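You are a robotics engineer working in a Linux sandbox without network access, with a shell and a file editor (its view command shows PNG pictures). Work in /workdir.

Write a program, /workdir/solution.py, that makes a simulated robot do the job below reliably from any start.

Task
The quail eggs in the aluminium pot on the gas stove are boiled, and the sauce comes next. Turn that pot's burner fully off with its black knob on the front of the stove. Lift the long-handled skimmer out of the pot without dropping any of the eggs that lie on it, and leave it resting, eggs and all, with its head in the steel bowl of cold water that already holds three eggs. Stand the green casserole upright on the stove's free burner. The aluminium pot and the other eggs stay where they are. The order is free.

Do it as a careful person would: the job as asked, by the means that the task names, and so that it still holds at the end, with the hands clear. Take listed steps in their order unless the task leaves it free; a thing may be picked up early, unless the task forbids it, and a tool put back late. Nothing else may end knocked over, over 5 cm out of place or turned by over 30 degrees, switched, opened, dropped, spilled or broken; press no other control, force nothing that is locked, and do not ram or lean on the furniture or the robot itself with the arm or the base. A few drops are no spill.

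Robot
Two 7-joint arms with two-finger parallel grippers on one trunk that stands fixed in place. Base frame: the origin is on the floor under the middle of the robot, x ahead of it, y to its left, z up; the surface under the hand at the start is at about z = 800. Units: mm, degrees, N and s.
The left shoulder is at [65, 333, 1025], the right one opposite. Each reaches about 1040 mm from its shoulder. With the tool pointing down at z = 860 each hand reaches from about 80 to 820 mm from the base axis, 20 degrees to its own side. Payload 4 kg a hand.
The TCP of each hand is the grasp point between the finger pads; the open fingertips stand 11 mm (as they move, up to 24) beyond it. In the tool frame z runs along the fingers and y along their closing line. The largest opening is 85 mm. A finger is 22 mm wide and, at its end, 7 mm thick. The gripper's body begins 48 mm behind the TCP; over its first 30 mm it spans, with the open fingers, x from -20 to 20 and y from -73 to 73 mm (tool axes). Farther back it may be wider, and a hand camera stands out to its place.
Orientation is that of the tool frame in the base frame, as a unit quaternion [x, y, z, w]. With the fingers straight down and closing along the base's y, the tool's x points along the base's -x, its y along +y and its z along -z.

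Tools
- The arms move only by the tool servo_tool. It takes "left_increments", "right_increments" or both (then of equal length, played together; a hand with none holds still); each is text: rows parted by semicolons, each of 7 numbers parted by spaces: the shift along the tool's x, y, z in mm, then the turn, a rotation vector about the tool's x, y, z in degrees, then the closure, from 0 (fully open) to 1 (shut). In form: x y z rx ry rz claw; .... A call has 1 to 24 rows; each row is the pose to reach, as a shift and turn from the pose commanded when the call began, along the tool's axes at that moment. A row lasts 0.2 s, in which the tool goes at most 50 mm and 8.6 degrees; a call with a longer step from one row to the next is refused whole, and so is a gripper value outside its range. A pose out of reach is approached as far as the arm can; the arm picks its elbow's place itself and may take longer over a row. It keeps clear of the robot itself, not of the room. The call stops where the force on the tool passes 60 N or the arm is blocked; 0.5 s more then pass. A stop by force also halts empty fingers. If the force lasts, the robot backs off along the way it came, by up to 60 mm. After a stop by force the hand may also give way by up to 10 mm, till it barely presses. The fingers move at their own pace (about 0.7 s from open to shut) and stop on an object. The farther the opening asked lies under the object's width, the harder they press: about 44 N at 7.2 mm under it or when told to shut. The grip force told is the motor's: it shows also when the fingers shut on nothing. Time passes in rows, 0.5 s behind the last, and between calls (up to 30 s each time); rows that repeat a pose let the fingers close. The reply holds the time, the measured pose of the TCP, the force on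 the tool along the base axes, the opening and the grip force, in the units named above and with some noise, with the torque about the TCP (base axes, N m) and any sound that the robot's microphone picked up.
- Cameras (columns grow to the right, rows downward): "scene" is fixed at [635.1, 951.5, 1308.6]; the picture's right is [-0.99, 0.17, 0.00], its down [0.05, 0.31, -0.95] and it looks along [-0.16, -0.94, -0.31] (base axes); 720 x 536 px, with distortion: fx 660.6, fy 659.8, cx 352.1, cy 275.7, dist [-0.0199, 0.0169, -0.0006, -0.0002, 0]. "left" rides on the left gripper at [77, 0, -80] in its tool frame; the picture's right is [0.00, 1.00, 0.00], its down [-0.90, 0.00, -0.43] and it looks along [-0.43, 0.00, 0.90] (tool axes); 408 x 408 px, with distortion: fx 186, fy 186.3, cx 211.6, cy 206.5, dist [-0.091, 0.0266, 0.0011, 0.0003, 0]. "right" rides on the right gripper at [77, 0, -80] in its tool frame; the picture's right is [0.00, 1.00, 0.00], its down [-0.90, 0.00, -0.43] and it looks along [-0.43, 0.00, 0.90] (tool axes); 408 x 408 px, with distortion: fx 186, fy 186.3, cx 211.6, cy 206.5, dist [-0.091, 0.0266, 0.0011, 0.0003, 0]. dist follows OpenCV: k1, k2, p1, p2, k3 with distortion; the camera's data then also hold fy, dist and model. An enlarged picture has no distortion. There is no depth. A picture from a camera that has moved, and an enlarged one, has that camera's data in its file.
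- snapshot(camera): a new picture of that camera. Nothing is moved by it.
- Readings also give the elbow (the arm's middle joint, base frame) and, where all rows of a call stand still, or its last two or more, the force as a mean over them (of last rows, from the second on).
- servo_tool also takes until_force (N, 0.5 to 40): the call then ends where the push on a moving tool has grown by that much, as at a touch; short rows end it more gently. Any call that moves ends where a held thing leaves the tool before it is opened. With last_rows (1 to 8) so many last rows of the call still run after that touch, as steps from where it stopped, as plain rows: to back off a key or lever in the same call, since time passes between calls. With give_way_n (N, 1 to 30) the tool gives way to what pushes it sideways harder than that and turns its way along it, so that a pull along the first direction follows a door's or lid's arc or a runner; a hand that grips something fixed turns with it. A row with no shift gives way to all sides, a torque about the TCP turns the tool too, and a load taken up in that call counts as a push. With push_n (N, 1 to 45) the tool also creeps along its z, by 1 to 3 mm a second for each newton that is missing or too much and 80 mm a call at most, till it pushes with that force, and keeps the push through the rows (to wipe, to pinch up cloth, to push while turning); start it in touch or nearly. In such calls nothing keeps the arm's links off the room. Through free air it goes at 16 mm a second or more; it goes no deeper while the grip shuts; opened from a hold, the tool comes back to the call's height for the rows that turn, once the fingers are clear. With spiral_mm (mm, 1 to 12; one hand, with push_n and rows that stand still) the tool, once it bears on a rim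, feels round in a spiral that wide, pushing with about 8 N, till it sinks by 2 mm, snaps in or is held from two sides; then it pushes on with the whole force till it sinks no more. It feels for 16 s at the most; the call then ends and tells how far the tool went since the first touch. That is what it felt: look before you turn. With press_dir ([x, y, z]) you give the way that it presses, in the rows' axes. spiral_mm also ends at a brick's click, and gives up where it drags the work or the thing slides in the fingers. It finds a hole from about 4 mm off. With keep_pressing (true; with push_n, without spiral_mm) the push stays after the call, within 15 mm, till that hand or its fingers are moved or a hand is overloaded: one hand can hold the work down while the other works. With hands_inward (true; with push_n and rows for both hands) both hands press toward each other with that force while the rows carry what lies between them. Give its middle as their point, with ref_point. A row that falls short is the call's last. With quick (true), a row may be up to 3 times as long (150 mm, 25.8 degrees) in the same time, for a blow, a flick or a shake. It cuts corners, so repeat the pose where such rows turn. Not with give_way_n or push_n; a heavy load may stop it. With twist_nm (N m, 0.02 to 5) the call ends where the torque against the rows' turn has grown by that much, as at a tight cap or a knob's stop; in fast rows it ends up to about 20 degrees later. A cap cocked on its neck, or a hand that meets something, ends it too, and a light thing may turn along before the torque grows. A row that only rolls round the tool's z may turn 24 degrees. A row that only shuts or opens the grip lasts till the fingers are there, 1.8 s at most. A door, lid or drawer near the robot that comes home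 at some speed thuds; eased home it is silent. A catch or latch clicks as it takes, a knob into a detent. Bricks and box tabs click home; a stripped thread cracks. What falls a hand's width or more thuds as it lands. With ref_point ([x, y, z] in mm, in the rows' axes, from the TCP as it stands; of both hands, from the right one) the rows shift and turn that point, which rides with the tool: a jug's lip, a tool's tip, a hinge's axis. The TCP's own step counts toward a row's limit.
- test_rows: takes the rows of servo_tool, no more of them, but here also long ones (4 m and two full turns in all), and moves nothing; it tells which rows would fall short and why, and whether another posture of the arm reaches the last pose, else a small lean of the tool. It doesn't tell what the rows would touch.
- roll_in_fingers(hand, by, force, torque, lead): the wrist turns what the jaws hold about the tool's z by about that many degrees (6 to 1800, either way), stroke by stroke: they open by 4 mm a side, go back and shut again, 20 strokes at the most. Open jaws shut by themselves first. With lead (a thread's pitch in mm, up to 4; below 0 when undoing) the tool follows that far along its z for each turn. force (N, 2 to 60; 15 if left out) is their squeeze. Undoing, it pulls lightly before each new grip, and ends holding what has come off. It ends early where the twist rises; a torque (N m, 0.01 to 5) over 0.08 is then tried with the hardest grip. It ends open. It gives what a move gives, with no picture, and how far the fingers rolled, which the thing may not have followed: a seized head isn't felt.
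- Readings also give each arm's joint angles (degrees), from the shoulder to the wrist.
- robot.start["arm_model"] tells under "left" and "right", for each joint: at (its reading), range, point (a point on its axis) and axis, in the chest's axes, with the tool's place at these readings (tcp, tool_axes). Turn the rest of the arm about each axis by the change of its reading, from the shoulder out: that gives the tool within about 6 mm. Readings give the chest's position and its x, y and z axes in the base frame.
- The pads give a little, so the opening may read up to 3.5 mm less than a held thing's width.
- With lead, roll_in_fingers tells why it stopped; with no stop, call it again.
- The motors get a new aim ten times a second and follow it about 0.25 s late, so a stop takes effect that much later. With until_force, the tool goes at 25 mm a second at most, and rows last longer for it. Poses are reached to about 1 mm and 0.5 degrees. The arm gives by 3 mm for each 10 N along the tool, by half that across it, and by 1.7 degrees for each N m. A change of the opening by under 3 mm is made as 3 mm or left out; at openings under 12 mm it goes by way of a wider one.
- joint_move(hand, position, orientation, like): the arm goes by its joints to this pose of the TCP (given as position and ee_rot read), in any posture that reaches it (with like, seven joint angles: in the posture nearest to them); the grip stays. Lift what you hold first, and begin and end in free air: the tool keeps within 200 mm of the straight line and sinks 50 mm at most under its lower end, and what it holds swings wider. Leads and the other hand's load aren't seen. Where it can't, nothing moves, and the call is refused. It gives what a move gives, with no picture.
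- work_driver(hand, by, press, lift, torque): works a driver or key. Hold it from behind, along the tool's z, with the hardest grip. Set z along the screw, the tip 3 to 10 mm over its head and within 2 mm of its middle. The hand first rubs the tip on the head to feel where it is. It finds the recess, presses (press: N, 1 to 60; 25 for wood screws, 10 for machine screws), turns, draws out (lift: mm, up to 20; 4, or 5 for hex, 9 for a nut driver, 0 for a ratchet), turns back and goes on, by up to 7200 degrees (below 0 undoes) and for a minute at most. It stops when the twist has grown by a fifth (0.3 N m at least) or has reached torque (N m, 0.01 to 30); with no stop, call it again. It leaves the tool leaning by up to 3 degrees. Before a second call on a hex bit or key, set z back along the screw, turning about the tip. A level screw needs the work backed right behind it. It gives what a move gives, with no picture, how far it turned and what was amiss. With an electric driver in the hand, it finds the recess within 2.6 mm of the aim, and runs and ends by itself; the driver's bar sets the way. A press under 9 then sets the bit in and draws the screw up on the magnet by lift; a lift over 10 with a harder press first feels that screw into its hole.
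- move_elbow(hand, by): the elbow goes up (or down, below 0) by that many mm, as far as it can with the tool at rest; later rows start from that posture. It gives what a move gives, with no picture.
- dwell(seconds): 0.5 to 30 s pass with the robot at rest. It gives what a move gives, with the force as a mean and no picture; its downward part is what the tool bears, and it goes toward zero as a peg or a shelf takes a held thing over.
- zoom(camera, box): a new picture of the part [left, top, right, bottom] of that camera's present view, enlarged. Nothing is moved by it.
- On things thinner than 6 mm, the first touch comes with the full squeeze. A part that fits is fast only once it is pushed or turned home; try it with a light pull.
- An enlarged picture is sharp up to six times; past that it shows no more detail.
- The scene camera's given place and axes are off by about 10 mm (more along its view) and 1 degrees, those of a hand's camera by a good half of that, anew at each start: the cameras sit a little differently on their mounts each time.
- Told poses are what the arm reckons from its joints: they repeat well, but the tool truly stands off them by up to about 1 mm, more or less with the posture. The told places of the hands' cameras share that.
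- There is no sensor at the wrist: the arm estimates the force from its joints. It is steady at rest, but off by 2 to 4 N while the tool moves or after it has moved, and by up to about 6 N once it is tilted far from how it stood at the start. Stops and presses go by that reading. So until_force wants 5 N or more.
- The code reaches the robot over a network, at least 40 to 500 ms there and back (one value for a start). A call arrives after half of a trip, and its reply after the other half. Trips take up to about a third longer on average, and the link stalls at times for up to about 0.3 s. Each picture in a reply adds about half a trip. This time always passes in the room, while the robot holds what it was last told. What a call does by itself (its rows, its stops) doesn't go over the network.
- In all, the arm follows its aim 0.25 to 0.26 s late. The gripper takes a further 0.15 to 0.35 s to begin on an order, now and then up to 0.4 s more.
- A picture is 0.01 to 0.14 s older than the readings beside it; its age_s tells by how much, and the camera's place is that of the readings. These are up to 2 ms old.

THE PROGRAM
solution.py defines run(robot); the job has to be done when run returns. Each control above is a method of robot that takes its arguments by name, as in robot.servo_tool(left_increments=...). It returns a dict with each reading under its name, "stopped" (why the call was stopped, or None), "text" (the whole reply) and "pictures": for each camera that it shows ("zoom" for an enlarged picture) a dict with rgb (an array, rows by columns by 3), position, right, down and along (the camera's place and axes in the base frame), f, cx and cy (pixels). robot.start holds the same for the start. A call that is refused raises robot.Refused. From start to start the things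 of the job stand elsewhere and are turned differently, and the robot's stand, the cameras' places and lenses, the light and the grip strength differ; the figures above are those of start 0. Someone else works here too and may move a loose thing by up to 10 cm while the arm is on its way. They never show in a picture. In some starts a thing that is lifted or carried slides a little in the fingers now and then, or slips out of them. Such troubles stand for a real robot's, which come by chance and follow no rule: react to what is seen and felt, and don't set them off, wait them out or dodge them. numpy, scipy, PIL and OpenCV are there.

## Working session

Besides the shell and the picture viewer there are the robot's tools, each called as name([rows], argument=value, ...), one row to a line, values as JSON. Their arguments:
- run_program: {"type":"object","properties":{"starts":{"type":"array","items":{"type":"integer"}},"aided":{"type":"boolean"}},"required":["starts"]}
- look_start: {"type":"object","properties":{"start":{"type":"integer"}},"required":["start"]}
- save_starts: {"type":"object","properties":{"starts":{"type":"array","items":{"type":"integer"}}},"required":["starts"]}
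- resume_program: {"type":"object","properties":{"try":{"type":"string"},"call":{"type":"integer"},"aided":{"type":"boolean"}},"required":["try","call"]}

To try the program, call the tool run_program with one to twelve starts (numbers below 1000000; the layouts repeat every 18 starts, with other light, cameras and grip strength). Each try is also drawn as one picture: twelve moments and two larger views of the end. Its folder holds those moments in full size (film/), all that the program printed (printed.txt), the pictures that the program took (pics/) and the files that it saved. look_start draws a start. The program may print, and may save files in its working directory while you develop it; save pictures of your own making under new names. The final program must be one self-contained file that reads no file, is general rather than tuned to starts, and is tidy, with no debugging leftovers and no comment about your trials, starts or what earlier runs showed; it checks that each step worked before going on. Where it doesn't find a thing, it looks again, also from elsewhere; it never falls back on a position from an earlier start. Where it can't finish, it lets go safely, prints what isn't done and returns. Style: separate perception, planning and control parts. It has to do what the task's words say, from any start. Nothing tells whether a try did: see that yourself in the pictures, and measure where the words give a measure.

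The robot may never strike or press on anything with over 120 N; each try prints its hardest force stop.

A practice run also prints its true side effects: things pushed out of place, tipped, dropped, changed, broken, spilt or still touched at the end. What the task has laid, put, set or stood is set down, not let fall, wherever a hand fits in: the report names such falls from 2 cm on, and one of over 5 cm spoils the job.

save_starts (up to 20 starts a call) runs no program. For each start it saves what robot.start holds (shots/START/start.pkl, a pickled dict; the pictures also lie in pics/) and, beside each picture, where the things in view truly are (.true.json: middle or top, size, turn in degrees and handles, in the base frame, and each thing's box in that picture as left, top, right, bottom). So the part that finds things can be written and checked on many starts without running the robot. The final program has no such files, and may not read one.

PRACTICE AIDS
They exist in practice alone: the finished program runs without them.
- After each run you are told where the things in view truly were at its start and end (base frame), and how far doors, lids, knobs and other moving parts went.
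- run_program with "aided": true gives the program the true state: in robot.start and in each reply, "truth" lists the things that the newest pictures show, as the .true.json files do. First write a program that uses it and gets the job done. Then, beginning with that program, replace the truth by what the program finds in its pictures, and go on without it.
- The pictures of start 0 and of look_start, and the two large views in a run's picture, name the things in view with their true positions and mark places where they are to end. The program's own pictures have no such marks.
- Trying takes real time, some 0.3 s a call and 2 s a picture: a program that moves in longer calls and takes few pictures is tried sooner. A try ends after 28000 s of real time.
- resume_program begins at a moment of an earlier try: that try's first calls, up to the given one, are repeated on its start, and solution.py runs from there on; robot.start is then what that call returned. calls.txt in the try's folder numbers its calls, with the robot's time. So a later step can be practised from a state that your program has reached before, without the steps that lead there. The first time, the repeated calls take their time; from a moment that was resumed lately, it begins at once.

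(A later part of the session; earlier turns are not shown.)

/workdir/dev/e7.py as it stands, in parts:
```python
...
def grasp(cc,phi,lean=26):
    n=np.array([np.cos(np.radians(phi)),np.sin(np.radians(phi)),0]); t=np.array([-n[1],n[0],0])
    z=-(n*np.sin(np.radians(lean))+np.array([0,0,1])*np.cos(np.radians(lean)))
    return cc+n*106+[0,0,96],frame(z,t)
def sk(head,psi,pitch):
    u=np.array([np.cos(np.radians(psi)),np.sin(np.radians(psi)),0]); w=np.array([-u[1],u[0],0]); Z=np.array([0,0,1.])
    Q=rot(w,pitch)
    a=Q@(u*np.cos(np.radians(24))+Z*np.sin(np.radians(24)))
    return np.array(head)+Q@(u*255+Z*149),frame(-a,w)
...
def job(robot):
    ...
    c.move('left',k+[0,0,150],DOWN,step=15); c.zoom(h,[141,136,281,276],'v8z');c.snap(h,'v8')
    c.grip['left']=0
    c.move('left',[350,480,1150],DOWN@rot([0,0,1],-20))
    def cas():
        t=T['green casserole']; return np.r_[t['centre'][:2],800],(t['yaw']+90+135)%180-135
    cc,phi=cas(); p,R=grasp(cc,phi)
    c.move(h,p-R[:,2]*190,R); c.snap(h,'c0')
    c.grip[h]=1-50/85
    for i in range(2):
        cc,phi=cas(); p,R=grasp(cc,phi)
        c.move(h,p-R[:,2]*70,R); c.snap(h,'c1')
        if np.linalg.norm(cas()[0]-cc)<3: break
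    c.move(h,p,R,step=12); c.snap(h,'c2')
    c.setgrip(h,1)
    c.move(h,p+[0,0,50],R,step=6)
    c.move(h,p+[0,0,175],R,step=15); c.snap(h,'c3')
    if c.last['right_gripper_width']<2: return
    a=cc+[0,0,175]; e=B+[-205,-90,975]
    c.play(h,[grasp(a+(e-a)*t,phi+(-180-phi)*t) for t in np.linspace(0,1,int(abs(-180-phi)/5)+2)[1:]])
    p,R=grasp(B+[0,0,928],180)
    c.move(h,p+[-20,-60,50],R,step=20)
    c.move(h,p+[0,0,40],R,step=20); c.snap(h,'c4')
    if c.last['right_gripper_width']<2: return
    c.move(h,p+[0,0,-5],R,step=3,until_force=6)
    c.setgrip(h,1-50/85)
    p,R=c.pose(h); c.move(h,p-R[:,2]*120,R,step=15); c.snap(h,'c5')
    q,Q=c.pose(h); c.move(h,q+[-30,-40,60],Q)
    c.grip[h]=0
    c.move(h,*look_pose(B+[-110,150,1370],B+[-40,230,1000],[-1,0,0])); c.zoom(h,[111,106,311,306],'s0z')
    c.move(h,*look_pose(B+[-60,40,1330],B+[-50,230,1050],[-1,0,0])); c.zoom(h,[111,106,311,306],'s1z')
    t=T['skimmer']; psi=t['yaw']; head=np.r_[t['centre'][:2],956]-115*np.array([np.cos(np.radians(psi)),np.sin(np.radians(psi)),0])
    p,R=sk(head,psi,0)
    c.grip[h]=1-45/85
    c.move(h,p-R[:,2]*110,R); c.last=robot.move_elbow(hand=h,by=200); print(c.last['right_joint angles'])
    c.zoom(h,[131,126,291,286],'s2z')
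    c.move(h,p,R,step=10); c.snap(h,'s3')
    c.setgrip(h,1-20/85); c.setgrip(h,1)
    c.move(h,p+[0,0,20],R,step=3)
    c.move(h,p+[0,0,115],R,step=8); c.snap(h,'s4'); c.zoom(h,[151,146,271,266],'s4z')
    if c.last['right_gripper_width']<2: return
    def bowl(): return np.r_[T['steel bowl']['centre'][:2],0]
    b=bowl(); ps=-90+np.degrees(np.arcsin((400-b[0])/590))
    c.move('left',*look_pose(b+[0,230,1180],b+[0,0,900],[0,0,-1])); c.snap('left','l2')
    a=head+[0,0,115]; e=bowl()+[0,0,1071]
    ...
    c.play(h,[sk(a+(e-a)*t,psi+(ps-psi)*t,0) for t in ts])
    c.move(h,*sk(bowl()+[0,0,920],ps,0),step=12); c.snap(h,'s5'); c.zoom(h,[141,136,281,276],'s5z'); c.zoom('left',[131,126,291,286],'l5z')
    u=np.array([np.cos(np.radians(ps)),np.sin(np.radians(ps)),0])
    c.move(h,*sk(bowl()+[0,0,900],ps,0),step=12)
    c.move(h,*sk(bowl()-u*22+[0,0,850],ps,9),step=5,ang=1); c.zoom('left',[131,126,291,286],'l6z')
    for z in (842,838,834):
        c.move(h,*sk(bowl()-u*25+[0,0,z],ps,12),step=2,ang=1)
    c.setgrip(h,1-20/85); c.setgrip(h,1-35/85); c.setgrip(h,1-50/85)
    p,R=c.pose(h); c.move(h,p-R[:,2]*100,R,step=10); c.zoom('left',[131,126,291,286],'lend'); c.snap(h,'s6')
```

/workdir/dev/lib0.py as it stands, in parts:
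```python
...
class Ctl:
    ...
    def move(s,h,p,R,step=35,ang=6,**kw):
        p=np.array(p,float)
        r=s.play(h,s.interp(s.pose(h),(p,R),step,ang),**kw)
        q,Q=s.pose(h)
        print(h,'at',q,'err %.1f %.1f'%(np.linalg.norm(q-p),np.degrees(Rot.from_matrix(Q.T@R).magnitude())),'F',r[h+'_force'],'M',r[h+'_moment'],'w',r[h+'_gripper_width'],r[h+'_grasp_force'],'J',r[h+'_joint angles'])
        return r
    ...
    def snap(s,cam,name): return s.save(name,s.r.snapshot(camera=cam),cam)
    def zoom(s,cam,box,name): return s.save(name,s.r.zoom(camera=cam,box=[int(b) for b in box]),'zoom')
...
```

View /workdir/dev/m.jpg

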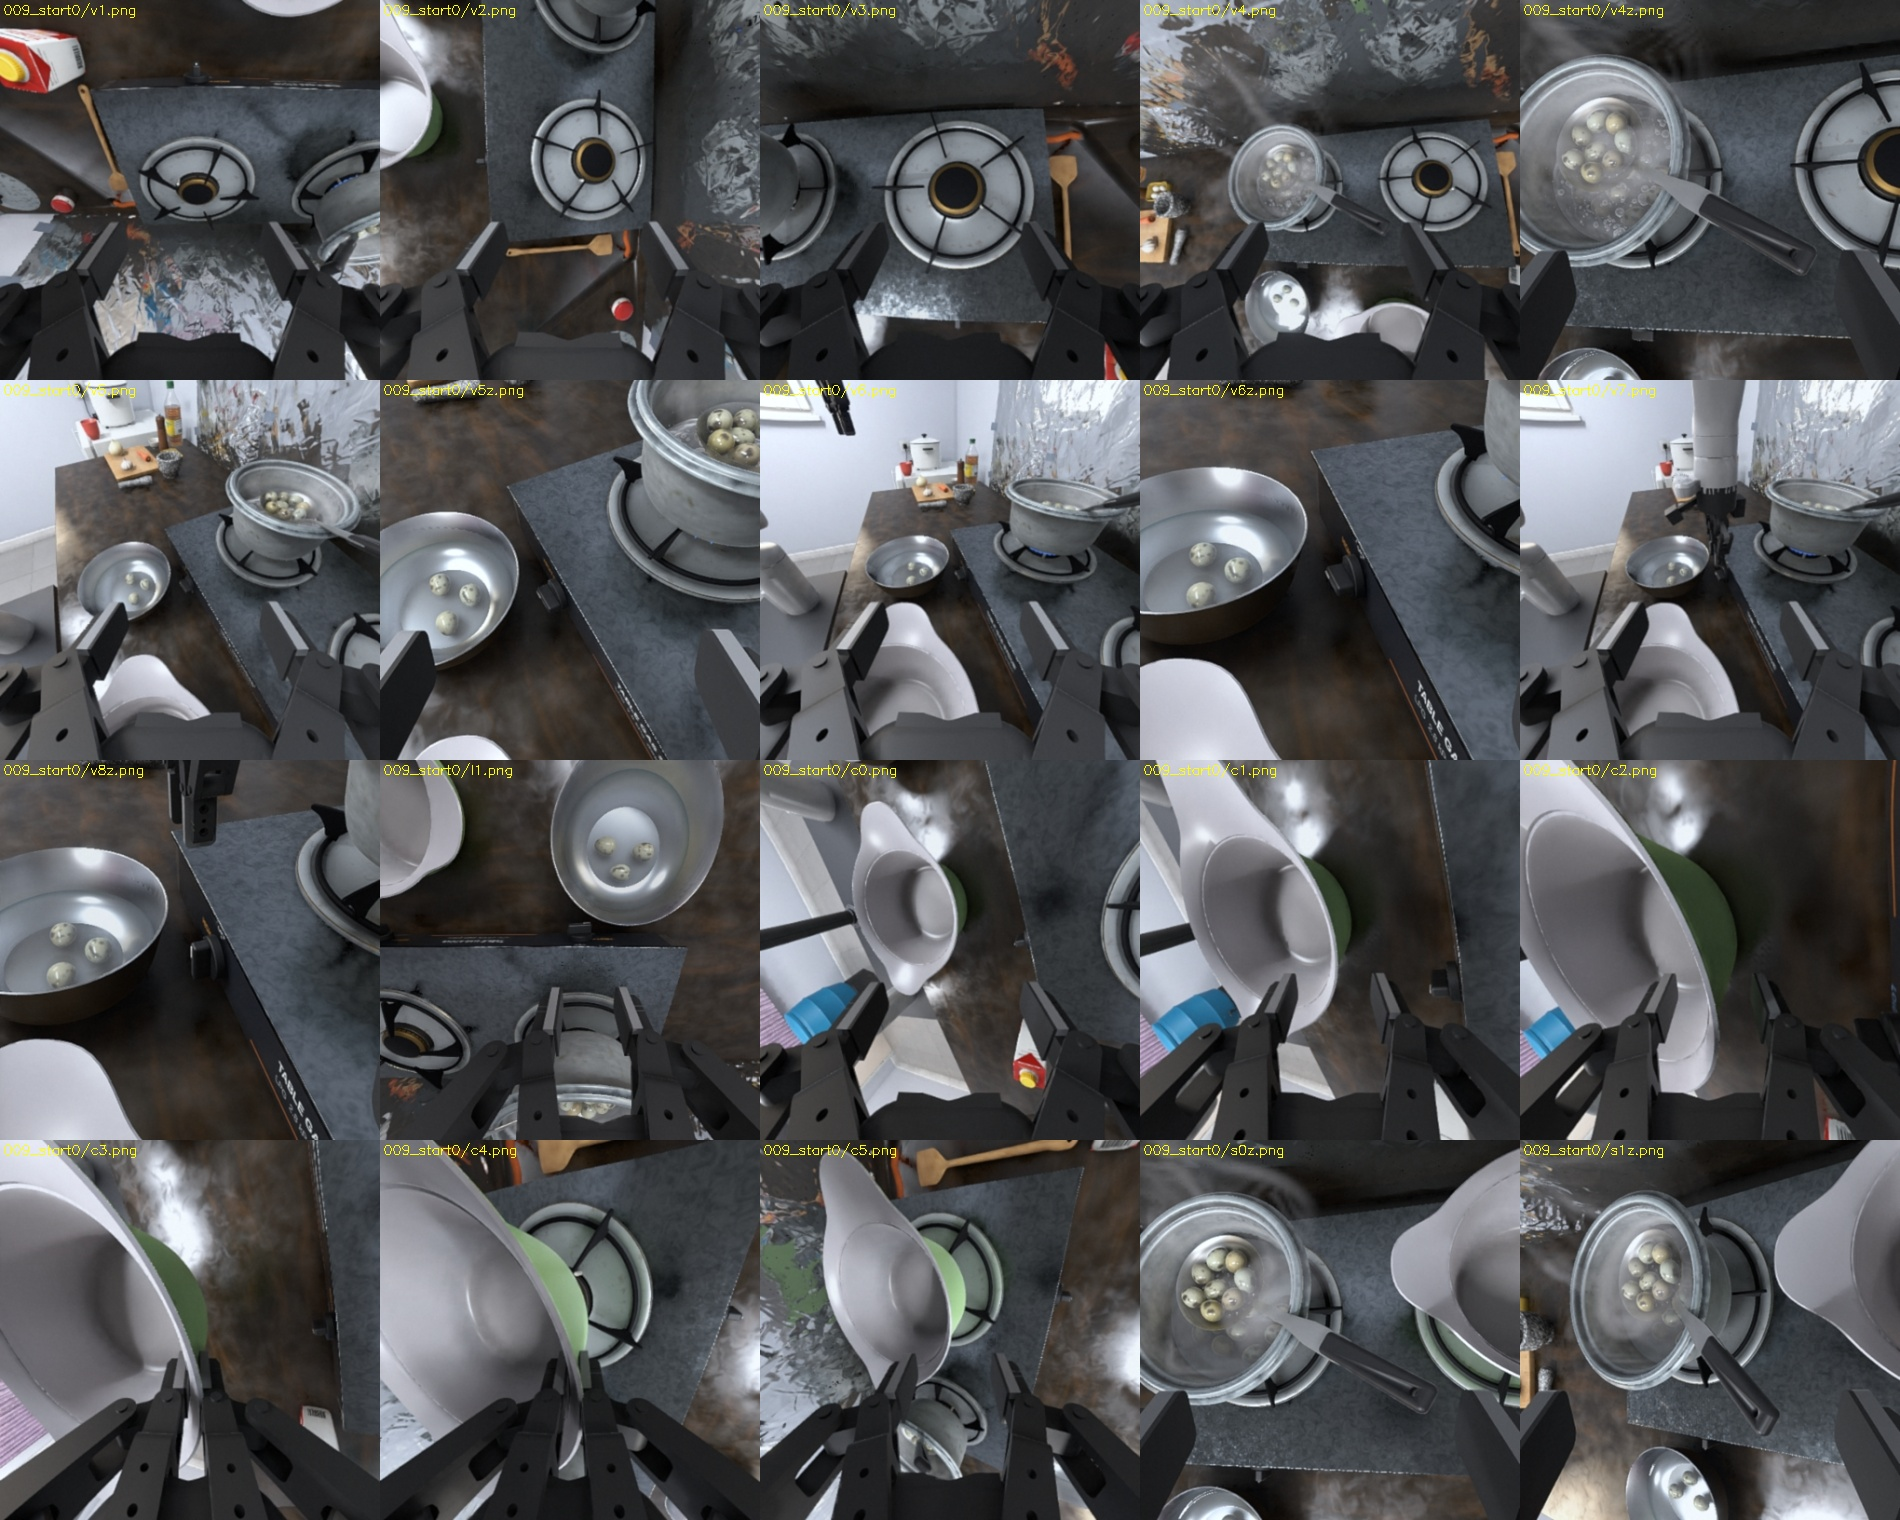

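View /workdir/dev/m2.jpg

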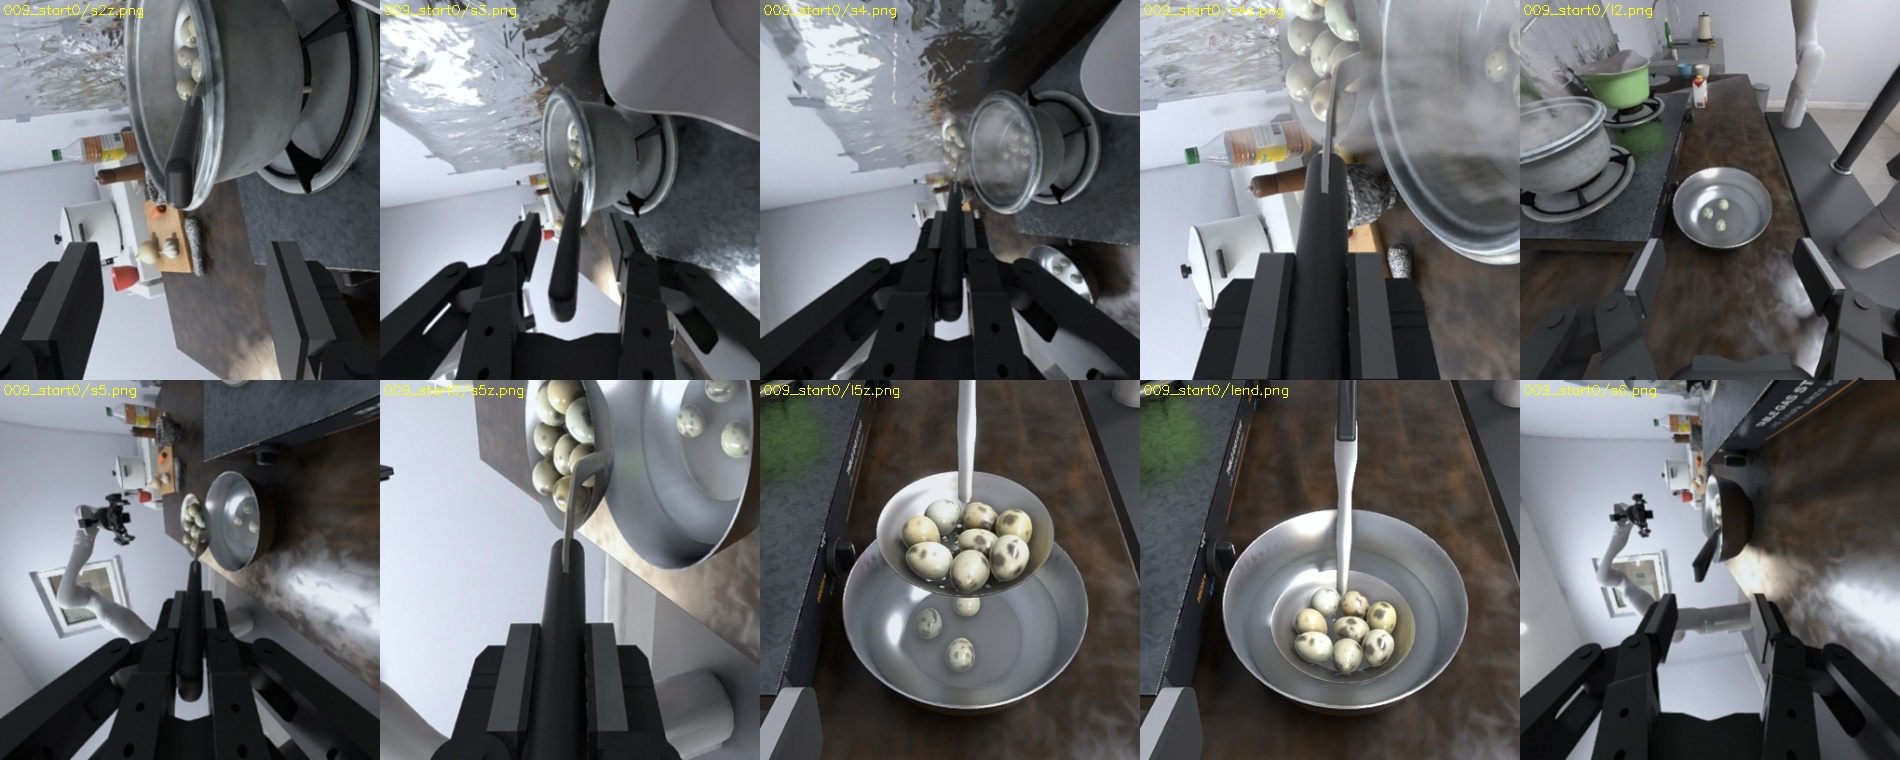

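```bash
cd /workdir && python3 - <<'E'
s=open('dev/e7.py').read()
s=s.replace("""    c.move(h,p+[0,0,175],R,step=15); c.snap(h,'c3')
    if c.last['right_gripper_width']<2: return
    a=cc+[0,0,175]; e=B+[-205,-90,975]
""","""    c.move(h,p+[0,0,125],R,step=15); c.snap(h,'c3')
    if c.last['right_gripper_width']<2: robot.dwell(seconds=2); c.snap(h,'drop'); return
    a=cc+[0,0,125]; e=B+[-205,-90,975]
    c.move(h,*grasp(a,phi))
""")
s=s.replace("    if c.last['right_gripper_width']<2: return\n","    if c.last['right_gripper_width']<2: robot.dwell(seconds=2); c.snap(h,'drop'); return\n")
s=s.replace("""    t=T['skimmer']; psi=t['yaw']; head=np.r_[t['centre'][:2],956]-115*np.array([np.cos(np.radians(psi)),np.sin(np.radians(psi)),0])
    p,R=sk(head,psi,0)
    c.grip[h]=1-45/85
    c.move(h,p-R[:,2]*110,R); c.last=robot.move_elbow(hand=h,by=200); print(c.last['right_joint angles'])
    c.zoom(h,[131,126,291,286],'s2z')
""","""    for i in range(2):
        t=T['skimmer']; psi=t['yaw']; head=np.r_[t['centre'][:2],956]-115*np.array([np.cos(np.radians(psi)),np.sin(np.radians(psi)),0])
        p,R=sk(head,psi,0)
        c.grip[h]=1-45/85
        c.move(h,p-R[:,2]*110,R); c.last=robot.move_elbow(hand=h,by=200); print(c.last['right_joint angles'])
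        c.zoom(h,[131,126,291,286],'s2z')
        if t['centre']==T['skimmer']['centre']: break
""")
s=s.replace("c.snap(h,'s6')","c.snap(h,'s6')")
open('dev/e7.py','w').write(s)
E
cat dev/lib0.py dev/e7.py > solution.py
```

```text
(no output)
```

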